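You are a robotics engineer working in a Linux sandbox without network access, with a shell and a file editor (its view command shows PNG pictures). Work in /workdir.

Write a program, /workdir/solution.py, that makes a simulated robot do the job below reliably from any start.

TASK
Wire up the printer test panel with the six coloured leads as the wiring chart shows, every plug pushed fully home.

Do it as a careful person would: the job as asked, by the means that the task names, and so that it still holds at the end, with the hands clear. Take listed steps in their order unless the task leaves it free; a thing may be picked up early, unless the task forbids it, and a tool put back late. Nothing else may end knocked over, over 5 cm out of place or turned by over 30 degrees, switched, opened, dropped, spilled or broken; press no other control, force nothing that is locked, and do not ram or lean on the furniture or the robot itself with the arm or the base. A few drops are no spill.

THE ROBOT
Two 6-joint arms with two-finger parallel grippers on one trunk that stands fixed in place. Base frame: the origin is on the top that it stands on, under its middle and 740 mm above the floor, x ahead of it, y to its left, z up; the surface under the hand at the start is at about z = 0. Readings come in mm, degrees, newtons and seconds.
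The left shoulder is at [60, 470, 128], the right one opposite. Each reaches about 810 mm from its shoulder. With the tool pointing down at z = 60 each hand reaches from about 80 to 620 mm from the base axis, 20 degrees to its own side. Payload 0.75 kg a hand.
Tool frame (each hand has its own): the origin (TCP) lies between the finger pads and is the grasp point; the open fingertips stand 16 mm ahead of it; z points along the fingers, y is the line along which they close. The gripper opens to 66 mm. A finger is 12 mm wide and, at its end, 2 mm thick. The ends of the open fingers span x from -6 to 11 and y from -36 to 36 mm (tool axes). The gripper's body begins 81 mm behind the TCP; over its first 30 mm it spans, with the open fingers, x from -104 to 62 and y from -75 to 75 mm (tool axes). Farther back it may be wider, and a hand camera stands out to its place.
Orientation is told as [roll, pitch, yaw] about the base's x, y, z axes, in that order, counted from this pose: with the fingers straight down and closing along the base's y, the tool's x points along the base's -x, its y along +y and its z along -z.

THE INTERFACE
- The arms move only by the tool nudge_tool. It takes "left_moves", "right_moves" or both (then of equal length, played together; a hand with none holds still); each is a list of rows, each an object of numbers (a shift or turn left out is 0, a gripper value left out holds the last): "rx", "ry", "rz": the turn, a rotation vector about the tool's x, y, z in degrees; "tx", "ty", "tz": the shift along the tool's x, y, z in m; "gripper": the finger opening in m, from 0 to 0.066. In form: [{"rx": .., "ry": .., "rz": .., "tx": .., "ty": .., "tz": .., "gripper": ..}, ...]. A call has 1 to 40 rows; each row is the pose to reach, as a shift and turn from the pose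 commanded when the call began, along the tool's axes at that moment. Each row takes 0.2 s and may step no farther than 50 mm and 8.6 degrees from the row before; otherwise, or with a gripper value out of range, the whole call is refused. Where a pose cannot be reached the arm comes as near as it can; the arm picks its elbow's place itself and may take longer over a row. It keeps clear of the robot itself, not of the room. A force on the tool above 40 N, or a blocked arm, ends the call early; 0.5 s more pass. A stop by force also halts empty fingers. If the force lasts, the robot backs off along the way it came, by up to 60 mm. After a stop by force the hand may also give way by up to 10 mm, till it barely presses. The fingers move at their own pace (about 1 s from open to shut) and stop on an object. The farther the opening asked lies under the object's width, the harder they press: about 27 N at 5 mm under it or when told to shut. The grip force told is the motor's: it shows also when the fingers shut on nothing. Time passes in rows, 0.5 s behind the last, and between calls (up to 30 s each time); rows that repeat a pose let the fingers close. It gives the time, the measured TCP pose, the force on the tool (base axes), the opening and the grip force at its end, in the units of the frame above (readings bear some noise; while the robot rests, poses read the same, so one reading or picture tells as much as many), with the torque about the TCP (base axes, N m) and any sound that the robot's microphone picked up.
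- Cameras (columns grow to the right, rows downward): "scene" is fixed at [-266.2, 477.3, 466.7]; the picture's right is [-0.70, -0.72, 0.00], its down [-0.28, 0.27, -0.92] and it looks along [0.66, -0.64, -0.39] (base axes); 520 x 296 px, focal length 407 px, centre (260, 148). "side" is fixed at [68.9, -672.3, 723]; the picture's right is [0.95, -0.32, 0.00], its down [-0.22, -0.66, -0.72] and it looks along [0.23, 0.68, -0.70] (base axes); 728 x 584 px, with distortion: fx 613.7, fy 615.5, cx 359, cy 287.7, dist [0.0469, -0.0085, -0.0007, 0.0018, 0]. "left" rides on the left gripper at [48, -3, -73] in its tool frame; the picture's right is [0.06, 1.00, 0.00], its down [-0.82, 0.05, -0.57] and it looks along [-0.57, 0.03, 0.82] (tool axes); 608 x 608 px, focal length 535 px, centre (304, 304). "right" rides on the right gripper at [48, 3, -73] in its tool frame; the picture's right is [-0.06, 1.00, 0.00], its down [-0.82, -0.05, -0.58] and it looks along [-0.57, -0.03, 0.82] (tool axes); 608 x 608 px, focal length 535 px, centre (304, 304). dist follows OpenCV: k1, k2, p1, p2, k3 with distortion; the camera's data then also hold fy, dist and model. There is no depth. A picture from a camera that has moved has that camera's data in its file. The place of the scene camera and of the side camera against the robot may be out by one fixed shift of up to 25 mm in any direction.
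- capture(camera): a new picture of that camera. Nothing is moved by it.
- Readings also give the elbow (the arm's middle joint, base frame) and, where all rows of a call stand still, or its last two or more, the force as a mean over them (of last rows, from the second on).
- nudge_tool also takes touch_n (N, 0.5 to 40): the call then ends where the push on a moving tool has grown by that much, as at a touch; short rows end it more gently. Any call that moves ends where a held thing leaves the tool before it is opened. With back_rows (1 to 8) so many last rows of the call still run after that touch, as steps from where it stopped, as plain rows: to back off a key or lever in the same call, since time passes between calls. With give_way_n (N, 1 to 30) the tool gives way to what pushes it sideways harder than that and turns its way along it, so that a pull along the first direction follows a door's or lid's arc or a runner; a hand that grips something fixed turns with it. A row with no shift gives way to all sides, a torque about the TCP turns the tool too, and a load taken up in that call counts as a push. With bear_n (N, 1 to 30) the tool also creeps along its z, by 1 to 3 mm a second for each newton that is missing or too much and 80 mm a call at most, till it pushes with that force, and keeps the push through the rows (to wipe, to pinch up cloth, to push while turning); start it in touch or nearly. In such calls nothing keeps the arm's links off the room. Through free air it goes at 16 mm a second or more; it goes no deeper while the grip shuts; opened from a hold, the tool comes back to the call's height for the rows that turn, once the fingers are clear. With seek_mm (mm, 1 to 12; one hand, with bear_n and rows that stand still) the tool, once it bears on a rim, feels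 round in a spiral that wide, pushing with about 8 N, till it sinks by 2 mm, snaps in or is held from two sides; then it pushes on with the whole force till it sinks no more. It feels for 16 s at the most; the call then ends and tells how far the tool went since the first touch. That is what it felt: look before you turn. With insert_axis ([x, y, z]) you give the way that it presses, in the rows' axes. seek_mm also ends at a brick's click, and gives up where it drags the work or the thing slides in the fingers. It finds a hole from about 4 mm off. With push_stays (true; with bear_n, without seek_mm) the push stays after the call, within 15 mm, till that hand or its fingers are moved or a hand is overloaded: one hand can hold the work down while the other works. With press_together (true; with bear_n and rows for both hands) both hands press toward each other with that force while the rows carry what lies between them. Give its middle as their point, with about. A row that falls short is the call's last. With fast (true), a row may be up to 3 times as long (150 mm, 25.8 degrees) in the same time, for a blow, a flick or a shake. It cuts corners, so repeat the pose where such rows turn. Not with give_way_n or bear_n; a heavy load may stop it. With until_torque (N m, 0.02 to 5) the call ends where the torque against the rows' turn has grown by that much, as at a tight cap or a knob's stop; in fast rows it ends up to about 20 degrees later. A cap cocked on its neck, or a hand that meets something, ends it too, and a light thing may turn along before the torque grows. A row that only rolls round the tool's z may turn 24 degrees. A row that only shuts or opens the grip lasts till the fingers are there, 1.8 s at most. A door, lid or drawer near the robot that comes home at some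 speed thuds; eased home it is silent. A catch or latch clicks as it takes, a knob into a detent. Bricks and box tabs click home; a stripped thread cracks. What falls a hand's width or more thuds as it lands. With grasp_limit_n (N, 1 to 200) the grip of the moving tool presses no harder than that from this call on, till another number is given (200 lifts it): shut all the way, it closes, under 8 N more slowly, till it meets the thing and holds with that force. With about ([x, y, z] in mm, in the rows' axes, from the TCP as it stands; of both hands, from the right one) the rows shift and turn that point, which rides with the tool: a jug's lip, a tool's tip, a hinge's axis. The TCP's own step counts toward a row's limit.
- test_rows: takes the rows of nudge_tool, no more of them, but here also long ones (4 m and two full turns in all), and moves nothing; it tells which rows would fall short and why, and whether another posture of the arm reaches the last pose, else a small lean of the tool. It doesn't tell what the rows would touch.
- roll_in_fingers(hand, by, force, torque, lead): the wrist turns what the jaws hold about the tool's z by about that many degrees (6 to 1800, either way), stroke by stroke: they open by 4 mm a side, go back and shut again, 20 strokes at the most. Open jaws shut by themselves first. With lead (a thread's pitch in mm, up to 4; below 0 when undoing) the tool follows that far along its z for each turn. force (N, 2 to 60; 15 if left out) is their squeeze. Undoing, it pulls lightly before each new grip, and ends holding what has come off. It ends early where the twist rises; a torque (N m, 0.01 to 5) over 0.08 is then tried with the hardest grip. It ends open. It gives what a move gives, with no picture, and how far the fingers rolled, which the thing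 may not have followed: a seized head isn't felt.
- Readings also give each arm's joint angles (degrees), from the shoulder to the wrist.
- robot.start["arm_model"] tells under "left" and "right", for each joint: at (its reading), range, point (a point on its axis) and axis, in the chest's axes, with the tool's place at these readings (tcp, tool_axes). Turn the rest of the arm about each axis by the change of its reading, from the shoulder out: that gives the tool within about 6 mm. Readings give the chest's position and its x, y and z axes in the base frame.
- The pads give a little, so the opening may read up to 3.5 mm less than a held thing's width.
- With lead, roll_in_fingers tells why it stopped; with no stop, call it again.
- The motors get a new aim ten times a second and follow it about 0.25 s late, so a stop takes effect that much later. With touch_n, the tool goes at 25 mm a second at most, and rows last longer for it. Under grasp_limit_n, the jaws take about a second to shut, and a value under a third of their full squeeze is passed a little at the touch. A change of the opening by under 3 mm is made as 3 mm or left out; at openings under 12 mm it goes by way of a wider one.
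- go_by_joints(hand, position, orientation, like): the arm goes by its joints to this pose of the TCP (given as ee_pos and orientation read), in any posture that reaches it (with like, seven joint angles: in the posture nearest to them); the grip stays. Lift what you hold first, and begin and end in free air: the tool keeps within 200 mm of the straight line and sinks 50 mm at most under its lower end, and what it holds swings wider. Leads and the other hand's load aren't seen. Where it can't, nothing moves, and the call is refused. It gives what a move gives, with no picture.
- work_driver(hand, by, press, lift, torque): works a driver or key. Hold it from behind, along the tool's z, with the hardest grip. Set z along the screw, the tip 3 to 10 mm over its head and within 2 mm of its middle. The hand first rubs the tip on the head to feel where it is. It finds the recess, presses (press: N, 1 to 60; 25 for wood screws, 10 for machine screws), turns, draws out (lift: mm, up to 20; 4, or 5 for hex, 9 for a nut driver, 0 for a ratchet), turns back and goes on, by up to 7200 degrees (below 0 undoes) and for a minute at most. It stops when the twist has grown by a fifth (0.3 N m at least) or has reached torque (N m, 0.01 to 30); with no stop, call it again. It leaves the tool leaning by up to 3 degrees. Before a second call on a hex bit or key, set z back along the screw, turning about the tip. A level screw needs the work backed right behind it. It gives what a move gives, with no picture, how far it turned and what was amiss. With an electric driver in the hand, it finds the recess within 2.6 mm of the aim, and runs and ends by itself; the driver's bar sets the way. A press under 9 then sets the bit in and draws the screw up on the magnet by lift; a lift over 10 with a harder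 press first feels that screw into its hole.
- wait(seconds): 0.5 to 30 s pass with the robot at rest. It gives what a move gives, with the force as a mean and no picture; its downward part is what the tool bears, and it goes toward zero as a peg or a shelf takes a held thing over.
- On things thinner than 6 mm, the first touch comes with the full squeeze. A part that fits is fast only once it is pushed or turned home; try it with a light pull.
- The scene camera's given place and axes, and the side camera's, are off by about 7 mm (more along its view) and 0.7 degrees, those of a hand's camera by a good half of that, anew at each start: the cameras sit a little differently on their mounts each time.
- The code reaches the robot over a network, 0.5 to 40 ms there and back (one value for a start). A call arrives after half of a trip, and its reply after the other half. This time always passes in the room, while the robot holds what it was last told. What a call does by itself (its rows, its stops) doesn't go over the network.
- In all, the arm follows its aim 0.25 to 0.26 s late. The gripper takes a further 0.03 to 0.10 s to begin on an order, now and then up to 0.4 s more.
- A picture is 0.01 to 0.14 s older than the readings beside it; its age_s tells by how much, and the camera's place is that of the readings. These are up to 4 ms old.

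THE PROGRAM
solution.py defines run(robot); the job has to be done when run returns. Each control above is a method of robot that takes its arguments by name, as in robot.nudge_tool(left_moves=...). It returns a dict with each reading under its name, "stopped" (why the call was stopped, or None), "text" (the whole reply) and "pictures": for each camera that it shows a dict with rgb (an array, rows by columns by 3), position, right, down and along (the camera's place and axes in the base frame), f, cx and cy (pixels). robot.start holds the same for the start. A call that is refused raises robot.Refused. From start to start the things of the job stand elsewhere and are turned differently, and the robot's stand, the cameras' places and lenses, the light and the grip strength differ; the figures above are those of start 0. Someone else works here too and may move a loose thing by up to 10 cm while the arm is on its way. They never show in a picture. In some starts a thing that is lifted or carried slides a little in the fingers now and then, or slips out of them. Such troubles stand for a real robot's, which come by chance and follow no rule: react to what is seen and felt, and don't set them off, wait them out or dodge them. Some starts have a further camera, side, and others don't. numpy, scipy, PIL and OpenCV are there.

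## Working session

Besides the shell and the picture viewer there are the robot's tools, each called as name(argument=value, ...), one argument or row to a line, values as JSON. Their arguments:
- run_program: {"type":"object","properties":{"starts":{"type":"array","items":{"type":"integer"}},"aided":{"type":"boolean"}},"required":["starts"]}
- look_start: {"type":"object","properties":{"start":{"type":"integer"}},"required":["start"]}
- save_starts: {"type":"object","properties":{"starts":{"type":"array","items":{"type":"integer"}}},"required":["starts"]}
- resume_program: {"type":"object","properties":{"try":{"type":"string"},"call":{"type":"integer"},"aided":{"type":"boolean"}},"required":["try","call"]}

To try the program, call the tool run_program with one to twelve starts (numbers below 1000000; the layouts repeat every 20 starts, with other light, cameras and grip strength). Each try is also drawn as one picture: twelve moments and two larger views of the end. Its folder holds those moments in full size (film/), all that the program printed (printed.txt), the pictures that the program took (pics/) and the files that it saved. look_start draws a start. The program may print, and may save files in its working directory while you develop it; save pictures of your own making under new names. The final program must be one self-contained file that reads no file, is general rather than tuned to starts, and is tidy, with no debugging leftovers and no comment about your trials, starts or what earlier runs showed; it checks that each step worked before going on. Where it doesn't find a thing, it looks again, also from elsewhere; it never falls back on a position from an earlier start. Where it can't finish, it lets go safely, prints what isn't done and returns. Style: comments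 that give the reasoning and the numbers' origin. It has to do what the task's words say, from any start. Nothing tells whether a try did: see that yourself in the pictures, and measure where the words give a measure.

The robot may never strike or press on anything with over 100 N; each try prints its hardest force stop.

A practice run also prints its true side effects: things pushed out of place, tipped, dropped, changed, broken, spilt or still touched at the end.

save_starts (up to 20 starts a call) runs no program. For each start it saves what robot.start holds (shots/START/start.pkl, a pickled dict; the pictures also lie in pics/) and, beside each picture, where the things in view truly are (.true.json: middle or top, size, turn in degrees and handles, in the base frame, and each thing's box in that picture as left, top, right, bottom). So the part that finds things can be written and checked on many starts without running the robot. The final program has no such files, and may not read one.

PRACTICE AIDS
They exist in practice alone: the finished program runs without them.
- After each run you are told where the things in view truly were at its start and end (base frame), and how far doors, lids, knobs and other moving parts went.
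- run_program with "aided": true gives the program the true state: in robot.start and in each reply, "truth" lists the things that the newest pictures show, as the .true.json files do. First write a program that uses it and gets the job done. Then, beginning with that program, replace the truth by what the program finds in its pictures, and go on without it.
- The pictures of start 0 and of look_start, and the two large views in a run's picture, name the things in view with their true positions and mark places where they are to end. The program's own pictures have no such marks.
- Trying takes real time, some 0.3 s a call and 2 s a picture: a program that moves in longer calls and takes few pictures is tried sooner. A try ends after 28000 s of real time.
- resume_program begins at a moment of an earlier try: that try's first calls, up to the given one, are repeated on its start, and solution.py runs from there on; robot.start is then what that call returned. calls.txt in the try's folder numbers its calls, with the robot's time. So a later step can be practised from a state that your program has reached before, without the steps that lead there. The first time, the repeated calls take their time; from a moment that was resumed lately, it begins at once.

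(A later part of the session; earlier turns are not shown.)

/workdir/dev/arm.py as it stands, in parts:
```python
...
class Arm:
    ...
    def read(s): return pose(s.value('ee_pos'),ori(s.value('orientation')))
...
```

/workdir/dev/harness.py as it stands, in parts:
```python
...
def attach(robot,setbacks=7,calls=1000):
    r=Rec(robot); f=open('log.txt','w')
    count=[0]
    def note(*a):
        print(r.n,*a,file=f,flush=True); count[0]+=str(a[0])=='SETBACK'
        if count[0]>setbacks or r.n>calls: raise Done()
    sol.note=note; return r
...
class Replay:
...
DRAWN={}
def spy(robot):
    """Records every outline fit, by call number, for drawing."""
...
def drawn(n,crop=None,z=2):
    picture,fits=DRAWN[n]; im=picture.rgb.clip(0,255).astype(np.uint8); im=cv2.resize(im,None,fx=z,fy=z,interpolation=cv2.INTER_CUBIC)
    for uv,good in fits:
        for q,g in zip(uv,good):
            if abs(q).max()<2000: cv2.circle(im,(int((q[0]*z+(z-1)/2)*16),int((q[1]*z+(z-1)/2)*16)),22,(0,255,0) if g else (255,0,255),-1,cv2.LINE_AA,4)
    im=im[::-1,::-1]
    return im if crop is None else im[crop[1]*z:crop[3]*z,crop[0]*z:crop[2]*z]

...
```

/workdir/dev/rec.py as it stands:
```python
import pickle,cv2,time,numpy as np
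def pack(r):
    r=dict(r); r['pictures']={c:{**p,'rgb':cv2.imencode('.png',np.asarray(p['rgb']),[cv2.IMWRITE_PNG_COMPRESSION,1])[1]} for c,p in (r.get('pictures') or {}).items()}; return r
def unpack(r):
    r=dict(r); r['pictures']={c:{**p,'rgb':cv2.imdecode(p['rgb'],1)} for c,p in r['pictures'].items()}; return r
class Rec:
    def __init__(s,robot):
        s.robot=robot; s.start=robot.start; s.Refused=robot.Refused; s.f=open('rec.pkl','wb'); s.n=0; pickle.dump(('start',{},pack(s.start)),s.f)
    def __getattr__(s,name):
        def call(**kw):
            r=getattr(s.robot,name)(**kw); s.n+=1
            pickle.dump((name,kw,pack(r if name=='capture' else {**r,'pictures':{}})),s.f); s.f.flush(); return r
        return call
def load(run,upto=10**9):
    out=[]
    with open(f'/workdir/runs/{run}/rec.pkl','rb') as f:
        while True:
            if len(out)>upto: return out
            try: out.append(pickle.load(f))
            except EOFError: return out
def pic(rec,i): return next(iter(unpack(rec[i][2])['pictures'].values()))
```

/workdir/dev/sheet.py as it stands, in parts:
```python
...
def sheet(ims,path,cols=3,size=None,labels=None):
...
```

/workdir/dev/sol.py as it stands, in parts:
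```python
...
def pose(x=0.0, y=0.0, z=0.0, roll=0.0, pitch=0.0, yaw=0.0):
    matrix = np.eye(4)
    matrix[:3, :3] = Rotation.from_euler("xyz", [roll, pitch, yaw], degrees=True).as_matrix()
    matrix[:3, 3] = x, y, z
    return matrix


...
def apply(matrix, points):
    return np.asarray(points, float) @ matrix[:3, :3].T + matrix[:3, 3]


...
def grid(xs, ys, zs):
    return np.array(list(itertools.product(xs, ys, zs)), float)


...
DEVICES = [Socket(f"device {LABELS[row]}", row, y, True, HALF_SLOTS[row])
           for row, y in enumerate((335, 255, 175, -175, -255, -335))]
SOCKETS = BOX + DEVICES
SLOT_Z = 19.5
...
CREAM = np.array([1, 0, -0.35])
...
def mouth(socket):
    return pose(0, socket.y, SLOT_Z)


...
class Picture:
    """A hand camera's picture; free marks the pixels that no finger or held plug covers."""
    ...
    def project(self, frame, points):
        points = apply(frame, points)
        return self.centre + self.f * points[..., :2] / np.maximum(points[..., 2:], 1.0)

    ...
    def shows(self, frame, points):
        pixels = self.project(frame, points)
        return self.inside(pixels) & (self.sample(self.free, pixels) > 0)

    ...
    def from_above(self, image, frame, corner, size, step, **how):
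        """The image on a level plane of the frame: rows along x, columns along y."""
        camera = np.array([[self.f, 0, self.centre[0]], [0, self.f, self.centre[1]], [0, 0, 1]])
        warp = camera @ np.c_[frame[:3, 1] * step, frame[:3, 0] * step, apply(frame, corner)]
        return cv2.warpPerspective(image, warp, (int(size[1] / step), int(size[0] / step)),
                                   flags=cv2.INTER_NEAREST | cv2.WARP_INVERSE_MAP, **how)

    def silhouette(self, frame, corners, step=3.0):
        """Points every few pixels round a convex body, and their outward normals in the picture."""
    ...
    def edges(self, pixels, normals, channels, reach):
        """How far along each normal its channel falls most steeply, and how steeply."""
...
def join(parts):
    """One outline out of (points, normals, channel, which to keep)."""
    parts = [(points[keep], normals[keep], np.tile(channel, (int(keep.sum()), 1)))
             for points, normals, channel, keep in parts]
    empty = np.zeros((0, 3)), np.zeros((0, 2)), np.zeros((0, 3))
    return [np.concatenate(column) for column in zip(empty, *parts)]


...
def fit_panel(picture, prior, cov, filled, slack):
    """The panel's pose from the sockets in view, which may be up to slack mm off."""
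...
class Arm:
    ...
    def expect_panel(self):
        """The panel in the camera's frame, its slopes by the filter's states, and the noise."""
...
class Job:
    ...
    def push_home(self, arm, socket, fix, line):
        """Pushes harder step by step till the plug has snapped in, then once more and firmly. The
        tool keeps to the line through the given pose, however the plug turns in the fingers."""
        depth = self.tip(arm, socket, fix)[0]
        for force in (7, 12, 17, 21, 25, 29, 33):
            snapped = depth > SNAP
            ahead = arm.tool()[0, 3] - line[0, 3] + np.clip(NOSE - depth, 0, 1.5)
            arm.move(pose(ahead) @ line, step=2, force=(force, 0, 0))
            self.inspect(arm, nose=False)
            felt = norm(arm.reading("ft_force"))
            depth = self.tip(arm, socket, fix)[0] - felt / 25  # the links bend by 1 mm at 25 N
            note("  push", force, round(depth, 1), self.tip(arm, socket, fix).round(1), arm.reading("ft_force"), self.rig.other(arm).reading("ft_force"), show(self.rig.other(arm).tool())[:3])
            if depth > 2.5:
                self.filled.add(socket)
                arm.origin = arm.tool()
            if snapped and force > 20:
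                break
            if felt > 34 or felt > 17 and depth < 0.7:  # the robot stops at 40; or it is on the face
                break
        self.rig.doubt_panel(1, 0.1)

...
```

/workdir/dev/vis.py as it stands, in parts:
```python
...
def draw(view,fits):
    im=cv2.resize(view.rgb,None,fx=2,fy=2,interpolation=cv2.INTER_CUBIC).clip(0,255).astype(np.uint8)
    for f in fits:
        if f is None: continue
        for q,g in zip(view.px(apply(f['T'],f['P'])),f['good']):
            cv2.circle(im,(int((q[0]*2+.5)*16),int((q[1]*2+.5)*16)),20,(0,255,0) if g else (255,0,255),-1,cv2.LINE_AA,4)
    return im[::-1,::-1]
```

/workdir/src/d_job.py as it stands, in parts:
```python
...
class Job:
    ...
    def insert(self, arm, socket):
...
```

View /workdir/tmp/a.png

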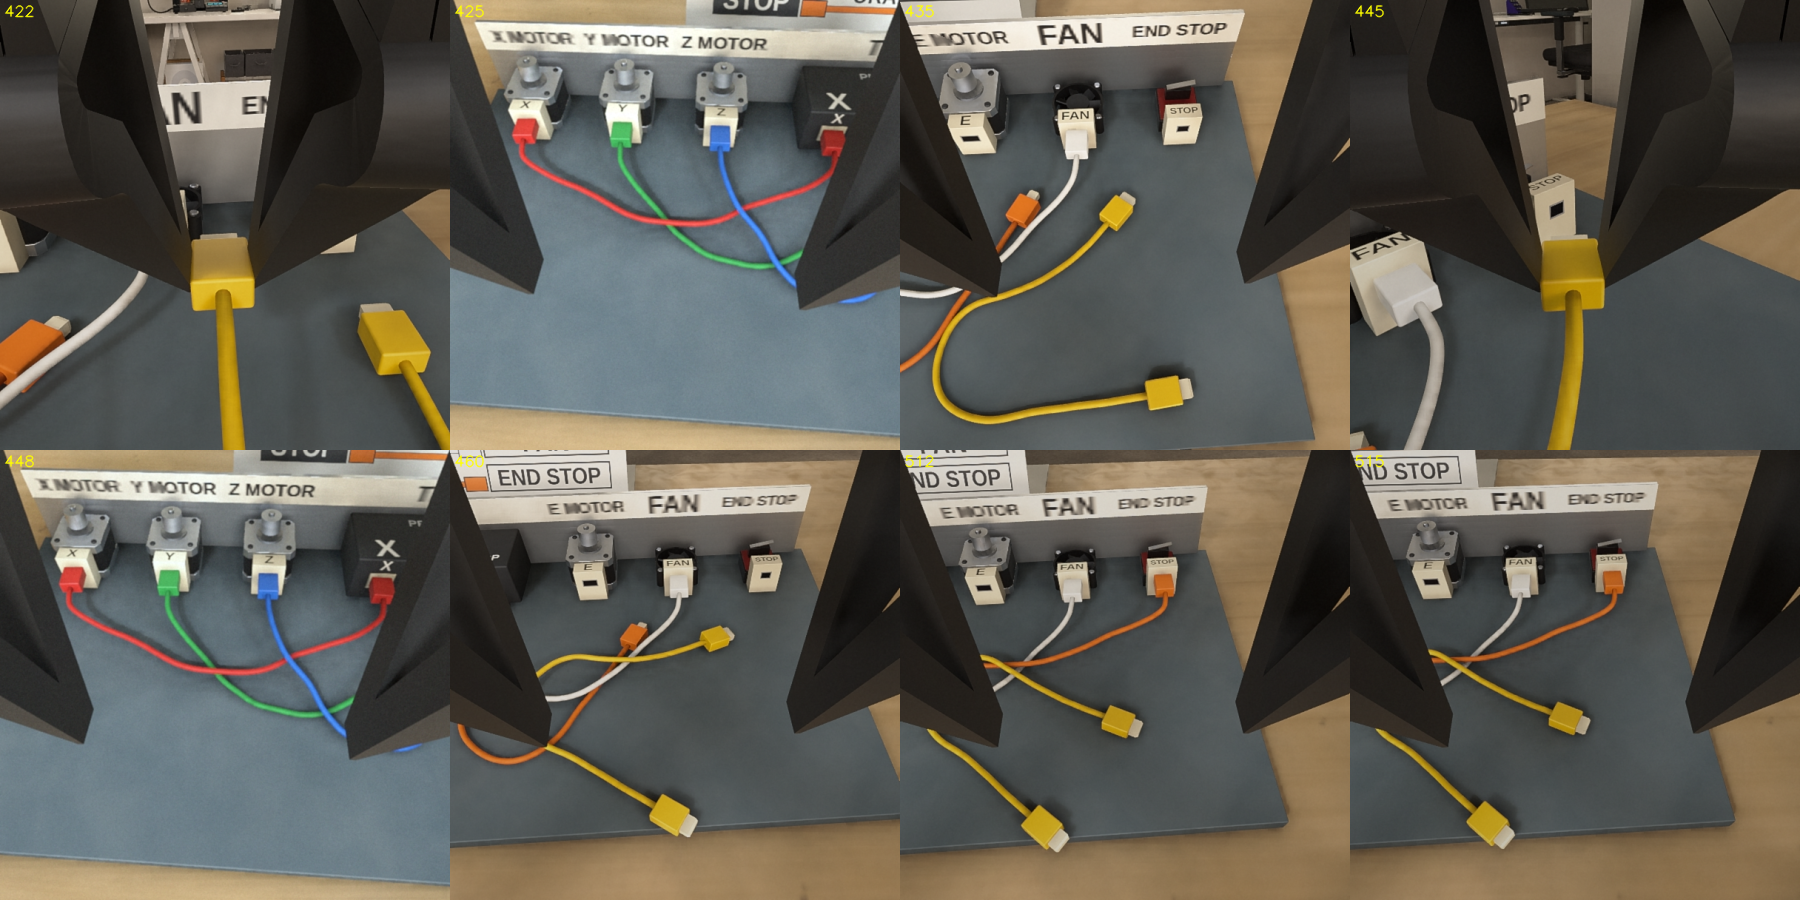

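```bash
cd /workdir/dev; cat > draw.py <<'E'
# draw.py run calls crop cols : replays the dev program on a recording and draws the fits
import sys; sys.path.insert(0,'/workdir/dev')
import harness,sol; from harness import *; from sheet import sheet
run=sys.argv[1]; ids=[int(x) for x in sys.argv[2].split(',')]; crop=tuple(map(int,sys.argv[3].split(','))) if len(sys.argv)>3 and sys.argv[3]!='-' else None
rp=Replay(run,max(ids)+1); spy(rp)
sol.note=lambda *a: print(rp.n,*a) if rp.n in ids else None
try: sol.run(rp)
except Done: pass
ids=[i for i in ids if i in DRAWN]; ims=[drawn(i,crop,3) for i in ids]
cols=int(sys.argv[4]) if len(sys.argv)>4 else min(4,len(ids)); w=min(ims[0].shape[1],1800//cols)
sheet(ims,'/workdir/tmp/a.png',cols,(w,w*ims[0].shape[0]//ims[0].shape[1]),ids)
E
python3 draw.py 014_start5 425,512,460 0,50,608,250 1
```

```text
Chart: X red, Y green, Z blue, E yellow, FAN white, STOP orange
425   sight left 78 0.67 surprise 0.5
control box E: the panel is not seen where it was
425 SETBACK control box E the panel is not seen where it was
control box E: the panel is not seen where it was
460   sight right 106 0.74 surprise 0.7
460 PLUG control box E yellow [-206.6 -235.5    4.8   -0.4    1.  -123. ] 2
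460   entry [((0, 30), 0.004), ((-4, 30), 0.008), ((0, 24), 0.012)] 0.004
460   ease right 25 0
460   ease right 35 0
460   ease right 25 0
460   ease right 35 0
460   ease right 10 0
460   ease right 0 0
460   ease left 25 52
control box E: the yellow plug cannot be brought to its socket
460 SETBACK control box E the yellow plug cannot be brought to its socket
control box E: the yellow plug cannot be brought to its socket
512   sight right 84 0.69 surprise 0.7
device E: the panel is not seen where it was
512 SETBACK device E the panel is not seen where it was
```

View /workdir/tmp/a.png

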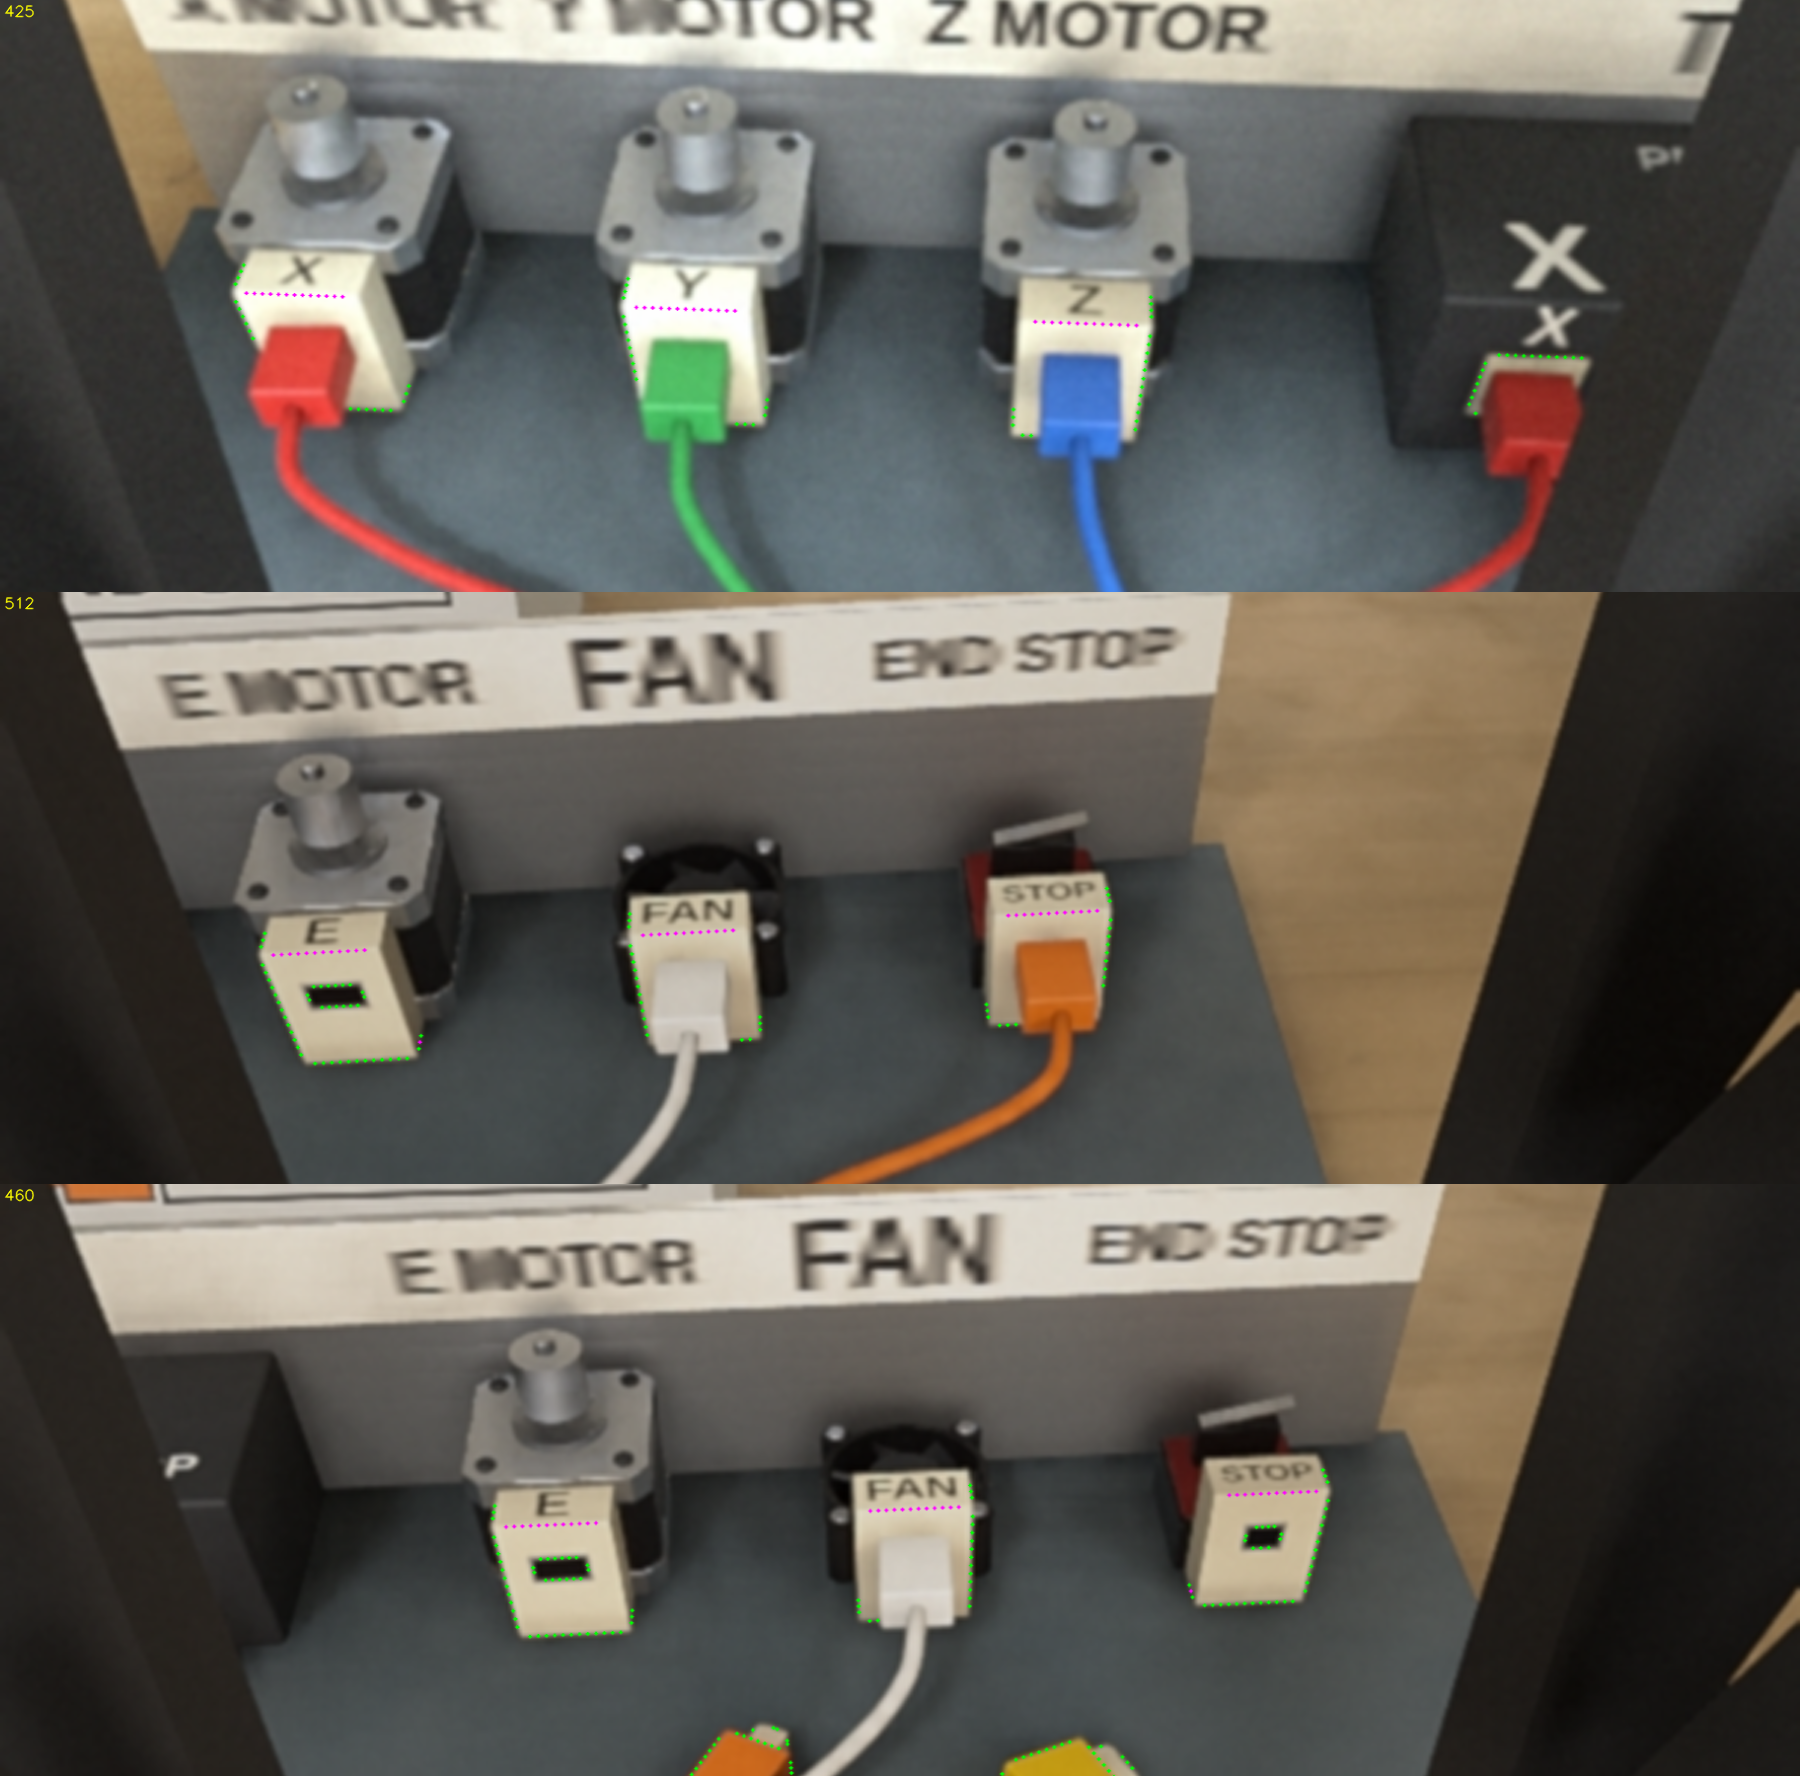

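```bash
cd /workdir/dev; cp sol.py ../runs/014_start0/sol.py; cp sol.py ../runs/014_start5/sol.py
python3 - <<'E'
h=open('harness.py').read()
h=h.replace("    r=Rec(robot); f=open('log.txt','w')\n","    r=Rec(robot); f=open('log.txt','w'); open('sol.py','w').write(open(sol.__file__).read())\n")
open('harness.py','w').write(h)
E
cat > dump_sights.py <<'E'
# dump_sights.py run : every sight() of a run, with its prior, for offline tests
import sys,pickle,importlib.util; sys.path.insert(0,'/workdir/dev')
import harness, numpy as np
run=sys.argv[1]
spec=importlib.util.spec_from_file_location('old',f'/workdir/runs/{run}/sol.py'); old=importlib.util.module_from_spec(spec); spec.loader.exec_module(old)
rp=harness.Replay(run); out=[]; real=old.Job.sight
def sight(self,arm,picture,share=0.6):
    e,s,n=arm.expect_panel(); cov=2*(s@self.rig.cov@s.T+n)
    out.append(dict(n=rp.n,prior=e,cov=cov,free=np.packbits(picture.free),filled=[x.name for x in self.filled],caller=sys._getframe(1).f_code.co_name if sys._getframe(1).f_code.co_name!='must_sight' else sys._getframe(2).f_code.co_name,png=next(iter(rp.rec[rp.n][2]['pictures'].values()))))
    return real(self,arm,picture,share)
old.Job.sight=sight
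try: old.run(rp)
except harness.Done: pass
pickle.dump(out,open(f'/workdir/tmp/sights_{run}.pkl','wb')); print(len(out))
E
python3 dump_sights.py 014_start0 | tail -1 & python3 dump_sights.py 014_start5 | tail -1; wait
cat > /tmp/t3.py <<'E'
import sys,pickle,glob,cv2; sys.path.insert(0,'/workdir/dev')
import sol, numpy as np; from sol import *
np.set_printoptions(precision=2,suppress=True,linewidth=220)
rows=[]
for f in sorted(glob.glob('/workdir/tmp/sights_*.pkl')):
  for d in pickle.load(open(f,'rb')):
    p=Picture({**d['png'],'rgb':cv2.imdecode(d['png']['rgb'],1)}); p.free=np.unpackbits(d['free']).reshape(608,608)
    filled={s for s in SOCKETS if s.name in d['filled']}
    fit=fit_panel(p,d['prior'],d['cov'],filled,4)
    if fit.share<0.55: continue
    eye=inv(fit.pose)[:3,3]; el=np.degrees(np.arctan2(eye[2]-31.7,-eye[0]))
    for s in DEVICES:
        r=[]
        for x,ch in ((0,-CREAM),(13,CREAM)):
            P=grid((x,),np.linspace(s.y-11,s.y+11,15),(31.7,)); k=p.shows(fit.pose,P)
            if k.sum()<8: break
            P=P[k]; uv=p.project(fit.pose,P); a=uv[-1]-uv[0]; n=a[::-1]*[1,-1]/norm(a)
            if n@(p.project(fit.pose,P[0]+(1,0,0))-uv[0])<0: n=-n
            off,g=p.edges(uv,np.tile(n,(len(P),1)),np.tile(ch,(len(P),1)),2.5)
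            good=(abs(off)<1.2)&(g>3); r+=[good.mean(),np.median(off[g>3])*apply(fit.pose,P[0])[2]/p.f if (g>3).sum()>3 else np.nan]
        else: rows.append((f[-10:-4],s.row>3,el,*r))
for run in sorted({r[0] for r in rows}):
  for small in (False,True):
    for lo,hi in ((0,25),(25,32),(32,39),(39,45),(45,55),(55,90)):
        a=np.array([r[3:] for r in rows if r[0]==run and r[1]==small and lo<=r[2]<hi])
        if len(a): print(run,'fan/stop' if small else 'motor   ',lo,hi,len(a),'front good %.2f off %.2f  rear good %.2f off %.2f'%(a[:,0].mean(),np.nanmedian(a[:,1]),a[:,2].mean(),np.nanmedian(a[:,3])))
E
python3 /tmp/t3.py 2>/dev/null
```

```text
106
100
start0 motor    0 25 5 front good 0.97 off -0.07  rear good 0.85 off 0.05
start0 motor    25 32 8 front good 1.00 off -0.05  rear good 0.98 off 0.02
start0 motor    32 39 7 front good 0.93 off -0.16  rear good 1.00 off 0.04
start0 motor    39 45 31 front good 0.83 off -0.12  rear good 1.00 off 0.00
start0 motor    45 55 25 front good 0.94 off -0.09  rear good 1.00 off -0.02
start0 fan/stop 0 25 4 front good 0.98 off -0.05  rear good 1.00 off 0.04
start0 fan/stop 25 32 3 front good 0.97 off -0.06  rear good 1.00 off 0.01
start0 fan/stop 32 39 3 front good 1.00 off -0.10  rear good 1.00 off 0.22
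start0 fan/stop 39 45 9 front good 0.99 off -0.01  rear good 1.00 off 0.06
start0 fan/stop 45 55 9 front good 0.99 off -0.20  rear good 1.00 off 0.02
start5 motor    0 25 7 front good 0.29 off -0.37  rear good 0.66 off -0.01
start5 motor    25 32 5 front good 0.33 off -0.16  rear good 0.84 off 0.02
start5 motor    32 39 11 front good 0.00 off nan  rear good 1.00 off -0.06
start5 motor    39 45 21 front good 0.00 off nan  rear good 1.00 off -0.10
start5 motor    45 55 49 front good 0.00 off nan  rear good 1.00 off -0.04
start5 fan/stop 0 25 4 front good 0.06 off -0.37  rear good 0.82 off 0.08
start5 fan/stop 25 32 4 front good 0.03 off -0.44  rear good 1.00 off 0.03
start5 fan/stop 32 39 14 front good 0.00 off nan  rear good 1.00 off 0.27
start5 fan/stop 39 45 8 front good 0.00 off nan  rear good 1.00 off 0.15
start5 fan/stop 45 55 15 front good 0.00 off nan  rear good 1.00 off 0.10
```

```bash
cd /workdir/dev; sed 's/if snapped and force > 20:/if depth > HOME and force >= 17:/' sol.py > ../runs/013_start4/sol.py; python3 dump_sights.py 013_start4 | tail -2
cat > /tmp/t4.py <<'E'
import sys,pickle,glob,cv2; sys.path.insert(0,'/workdir/dev')
import sol, numpy as np; from sol import *
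np.set_printoptions(precision=2,suppress=True,linewidth=220)
old=sol.socket_edges
def rear(picture, frame, socket, empty):
    y, half = socket.y, socket.half_slot
    if empty:
        yield (*picture.silhouette(frame, grid((0,), (y - half, y + half), (SLOT_Z - 3, SLOT_Z + 3))), -CREAM)
    if socket.on_device: yield (*picture.silhouette(frame, grid((0, 13), (y - 13, y + 13), (0, 31.7))), CREAM)
    else: yield (*picture.silhouette(frame, grid((0,), (y - 10, y + 10), (SLOT_Z - 8, SLOT_Z + 8))), CREAM)
for f in sorted(glob.glob('/workdir/tmp/sights_*.pkl')):
  stat={}
  for d in pickle.load(open(f,'rb')):
    p=Picture({**d['png'],'rgb':cv2.imdecode(d['png']['rgb'],1)}); p.free=np.unpackbits(d['free']).reshape(608,608)
    filled={s for s in SOCKETS if s.name in d['filled']}
    fits=[]
    for v in (old,rear):
        sol.socket_edges=v; fits.append(fit_panel(p,d['prior'],d['cov'],filled,4))
    a,b=fits
    y=inv(a.pose)[1,3]; s=min(SOCKETS,key=lambda s:abs(s.y-y))
    diff=apply(inv(a.pose@mouth(s))@b.pose@mouth(s),(0,0,0))
    stat.setdefault(d['caller'],[]).append((a.share,b.share,a.count,b.count))
    if d['caller'] in('line_up','gauge') and s.on_device: print(f[-10:-4],d['n'],d['caller'],s.name,'%.2f %d -> %.2f %d'%(a.share,a.count,b.share,b.count),diff)
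  for c,v in stat.items():
    v=np.array(v); v=v[v[:,3]>=20]; print('  ==',c,len(v),'old min/median',v[:,0].min().round(2),np.median(v[:,0]).round(2),'rear',v[:,1].min().round(2),np.median(v[:,1]).round(2))
E
python3 /tmp/t4.py 2>/dev/null
```

```text
DIVERGED at 540 capture nudge_tool
89
start4 92 line_up device Y 1.00 152 -> 0.97 160 [ 0.03 -0.    0.02]
start4 94 line_up device Y 0.98 143 -> 0.94 148 [-0.22 -0.05  0.18]
start4 116 gauge device Y 0.77 181 -> 0.98 292 [ 0.02  0.   -0.06]
start4 241 line_up device X 1.00 106 -> 1.00 119 [-0.11 -0.02  0.19]
start4 243 line_up device X 1.00 134 -> 0.99 142 [-0.14 -0.03  0.12]
start4 259 gauge device X 0.67 98 -> 0.98 187 [-0.04 -0.   -0.14]
start4 280 line_up device Z 1.00 113 -> 1.00 115 [ 0.07  0.02 -0.01]
start4 282 line_up device Z 1.00 103 -> 1.00 103 [-0.57 -0.11  0.36]
start4 310 gauge device Z 1.00 154 -> 1.00 187 [ 0.03  0.01 -0.05]
start4 368 line_up device FAN 1.00 124 -> 1.00 127 [-0.19 -0.03  0.31]
start4 370 line_up device FAN 1.00 107 -> 1.00 109 [-0.69  0.06  0.51]
start4 396 gauge device FAN 1.00 212 -> 0.99 256 [ 0.16 -0.01  0.01]
start4 504 line_up device STOP 1.00 92 -> 1.00 95 [-0.6 -0.1  0.5]
start4 506 line_up device STOP 0.97 88 -> 1.00 92 [-1.76 -0.18  1.13]
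start4 532 gauge device STOP 0.75 97 -> 1.00 168 [ 0.06 -0.    0.07]
  == view_mat 31 old min/median 0.8 0.99 rear 0.98 1.0
  == take 22 old min/median 0.44 1.0 rear 0.95 1.0
  == line_up 22 old min/median 0.97 1.0 rear 0.94 1.0
  == gauge 11 old min/median 0.67 0.93 rear 0.92 0.98
start0 93 line_up device Y 0.99 157 -> 0.97 167 [0.07 0.   0.02]
start0 95 line_up device Y 1.00 145 -> 0.97 138 [0.11 0.01 0.04]
start0 118 gauge device Y 0.98 300 -> 0.98 300 [-0.  0.  0.]
start0 251 line_up device X 1.00 99 -> 0.99 110 [-0.08 -0.01  0.11]
start0 253 line_up device X 1.00 135 -> 0.98 141 [-0.18 -0.04  0.16]
start0 281 gauge device X 0.79 112 -> 0.99 181 [ 0.09  0.01 -0.07]
start0 302 line_up device Z 1.00 102 -> 1.00 106 [0.04 0.01 0.04]
start0 304 line_up device Z 1.00 108 -> 1.00 109 [-0.64 -0.1   0.42]
start0 326 gauge device Z 1.00 156 -> 0.99 182 [ 0.07 -0.    0.01]
start0 389 line_up device FAN 0.99 146 -> 0.99 152 [0.09 0.   0.07]
start0 391 line_up device FAN 0.99 108 -> 1.00 115 [-0.17 -0.01  0.15]
start0 409 gauge device FAN 1.00 238 -> 1.00 317 [0.03 0.   0.01]
start0 512 line_up device STOP 1.00 105 -> 1.00 109 [-0.17 -0.02  0.21]
start0 514 line_up device STOP 1.00 87 -> 1.00 89 [ 0.01  0.   -0.01]
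start0 534 gauge device STOP 1.00 135 -> 1.00 179 [0.06 0.   0.06]
start0 555 line_up device E 1.00 87 -> 1.00 95 [-0.07  0.03  0.15]
start0 557 line_up device E 1.00 115 -> 0.99 122 [-0.39  0.03  0.26]
start0 582 gauge device E 1.00 144 -> 1.00 187 [0.01 0.   0.01]
start0 584 gauge device STOP 0.99 134 -> 1.00 166 [ 0.   -0.    0.11]
start0 586 gauge device FAN 1.00 173 -> 1.00 230 [-0.03 -0.    0.11]
start0 588 gauge device E 1.00 142 -> 1.00 181 [0.   0.   0.01]
start0 603 gauge device Z 0.99 153 -> 0.99 170 [ 0.07 -0.    0.03]
start0 605 gauge device Y 0.98 232 -> 0.98 233 [0. 0. 0.]
start0 607 gauge device X 0.79 114 -> 0.99 178 [ 0.14  0.01 -0.1 ]
  == view_mat 32 old min/median 0.89 1.0 rear 0.98 0.99
  == take 22 old min/median 0.88 1.0 rear 0.94 1.0
  == line_up 24 old min/median 0.95 1.0 rear 0.95 1.0
  == gauge 24 old min/median 0.79 1.0 rear 0.95 1.0
start5 96 line_up device Y 0.97 152 -> 0.99 167 [0.13 0.01 0.1 ]
start5 98 line_up device Y 0.86 128 -> 0.96 151 [0.05 0.01 0.02]
start5 116 gauge device Y 0.77 191 -> 0.99 324 [ 0.13  0.01 -0.16]
start5 222 line_up device X 0.92 94 -> 0.97 110 [-0.01 -0.01  0.38]
start5 224 line_up device X 0.95 119 -> 0.97 128 [-0.16 -0.03  0.18]
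start5 242 gauge device X 0.67 93 -> 0.98 177 [ 0.07  0.   -0.28]
start5 263 line_up device Z 0.74 75 -> 0.95 98 [ 0.08  0.01 -0.06]
start5 265 line_up device Z 0.73 86 -> 0.92 111 [ 0.12  0.02 -0.08]
start5 283 gauge device Z 0.71 109 -> 0.99 179 [ 0.03  0.   -0.24]
start5 345 line_up device FAN 0.86 159 -> 0.96 189 [-0.    0.    0.04]
start5 347 line_up device FAN 0.78 111 -> 0.96 153 [ 0.01 -0.   -0.  ]
start5 365 gauge device FAN 0.75 209 -> 0.99 346 [ 0.06  0.01 -0.02]
start5 488 line_up device STOP 0.64 52 -> 1.00 93 [ 0.01 -0.    0.01]
start5 490 line_up device STOP 0.69 61 -> 1.00 102 [-0.11 -0.01  0.08]
start5 508 gauge device STOP 0.66 89 -> 1.00 174 [ 0.03  0.   -0.1 ]
  == view_mat 39 old min/median 0.67 0.98 rear 0.97 0.99
  == take 22 old min/median 0.58 0.84 rear 0.73 1.0
  == line_up 20 old min/median 0.64 0.98 rear 0.92 0.98
  == gauge 10 old min/median 0.66 0.85 rear 0.93 0.98
  == find_panel_again 7 old min/median 0.99 0.99 rear 0.99 0.99
```

```bash
cd /workdir; python3 - <<'E'
import pickle,glob,json,numpy as np
s=pickle.load(open('shots/0/start.pkl','rb')); print(s['arm_model']['right']['range'])
for k in range(20):
    fs=glob.glob(f'shots/{k}/pics/*scene.true.json')
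    t=json.load(open(fs[0]))
    if k==0: print(str(t)[:600])
    items=t if isinstance(t,list) else t.get('things',t)
    L=[(x['name'],x.get('middle')) for x in items if x['name'].endswith('lead')]
    P=[x for x in items if x['name'].endswith('plug')]
    L.sort(key=lambda a:-a[1][1]); print(k,' '.join(n[0] for n,_ in L),[round(v) for v in L[0][1][:2]],[round(v) for v in L[-1][1][:2]],{kk:v for kk,v in P[0].items() if 'turn' in kk})
E
```

```text
[[-175.0, 175.0], [-104.0, 70.0], [0.0, 0.0], [2.0, 178.0], [-175.0, 175.0], [-105.0, 126.0], [-175.0, 175.0]]
{'time_s': 0.0, 'things': [{'name': 'red lead', 'centre': [266.0, 107.0, 15.0], 'corners': [[339.0, 77.0, 17.0], [339.0, 135.0, 17.0], [214.0, 131.0, 14.0], [212.0, 87.0, 14.0]], 'top_z': 17.0, 'box': [163, 217, 224, 259]}, {'name': 'red lead plug', 'centre': [351.0, 135.0, 17.0], 'size': [16.0, 10.0, 27.0], 'yaw': -90.0, 'tilt': 90, 'foot_top_z': [12.0, 22.0], 'box': [155, 222, 167, 233]}, {'name': 'red lead plug', 'centre': [351.0, 77.0, 17.0], 'size': [16.0, 10.0, 27.0], 'yaw': -90.0, 'tilt': 90, 'foot_top_z': [12.0, 22.0], 'box': [179, 212, 191, 221]}, {'name': 'green lead', 'centre': [266Traceback (most recent call last):
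  File "<stdin>", line 10, in <module>
  File "<stdin>", line 10, in <lambda>
TypeError: 'NoneType' object is not subscriptable
```

```bash
cd /workdir; python3 - <<'E'
import pickle,glob,json,numpy as np
for k in range(20):
    items={}
    for f in glob.glob(f'shots/{k}/pics/*.true.json'):
        for x in json.load(open(f))['things']: items[(x['name'],tuple(x['centre']))]=x
    items=list(items.values())
    L=[(x['name'],x['centre']) for x in items if x['name'].endswith('lead')]
    P=[x for x in items if x['name'].endswith('plug')]
    L.sort(key=lambda a:-a[1][1]); print(k,' '.join(n[0] for n,_ in L),[round(v) for v in L[0][1][:2]],[round(v) for v in L[-1][1][:2]],sorted({p['yaw'] for p in P}),{x['name'] for x in items if 'lead' not in x['name']})
E
```

```text
0 b r g w o y [265, 230] [266, -390] [-90.0] set()
1 b r g w o y [268, 233] [260, -387] [-91.0] set()
2 b r g w o y [240, 226] [259, -394] [-88.0] set()
3 b r g w o y [250, 235] [249, -385] [-90.0] set()
4 b r g w o y [265, 230] [266, -390] [-90.0] set()
5 b r g w o y [262, 323] [281, -297] [-88.0] set()
6 b r g w o y [267, 228] [254, -392] [-91.0] set()
7 b r g w o y [215, 315] [273, -302] [-85.0] set()
8 b r g w o y [265, 230] [266, -390] [-90.0] set()
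9 b r g w o y [279, 236] [269, -384] [-91.0] set()
10 b r g w o y [265, 230] [266, -390] [-90.0] set()
11 b r g w o y [234, 335] [216, -285] [-92.0] set()
12 b r g w o y [265, 230] [266, -390] [-90.0] set()
13 b r g w o y [265, 237] [237, -382] [-93.0] set()
14 b r g w o y [267, 231] [282, -389] [-89.0] set()
15 b r g w o y [249, 327] [239, -293] [-91.0] set()
16 b r g w o y [244, 278] [228, -342] [-92.0] set()
17 b r g w o y [268, 330] [253, -290] [-91.0] set()
18 b r g w o y [268, 234] [249, -386] [-92.0] set()
19 b r g w o y [225, 225] [232, -395] [-89.0] set()
```

```bash
cd /workdir/dev; cat > /tmp/t5.py <<'E'
import sys,pickle,glob,cv2; sys.path.insert(0,'/workdir/dev')
import sol, numpy as np; from sol import *
ims=[]
for run,ns in (('014_start5',(512,204)),('014_start0',(170,536))):
  D=pickle.load(open(f'/workdir/tmp/sights_{run}.pkl','rb'))
  for n in ns:
    d=min(D,key=lambda d:abs(d['n']-n))
    p=Picture({**d['png'],'rgb':cv2.imdecode(d['png']['rgb'],1)}); p.free=np.unpackbits(d['free']).reshape(608,608)
    fit=fit_panel(p,d['prior'],d['cov'],{s for s in SOCKETS if s.name in d['filled']},4)
    im=p.from_above(p.rgb,fit.pose,np.array([-300,-450,0.]),(400,900),0.6).clip(0,255).astype(np.uint8)
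    for x in range(-300,100,20): cv2.putText(im,str(x),(0,int((x+300)/0.6)+4),0,0.4,(255,255,0)); cv2.line(im,(40,int((x+300)/0.6)),(1500,int((x+300)/0.6)),(255,255,0),1) if x==-220 else 0
    for y in (-370,370): cv2.line(im,(int((y+450)/.6),0),(int((y+450)/.6),660),(255,255,0),1)
    ims.append(im[:420])
cv2.imwrite('/workdir/tmp/a.png',np.vstack(ims)[...,::-1])
E
python3 /tmp/t5.py
```

```text
(no output)
```

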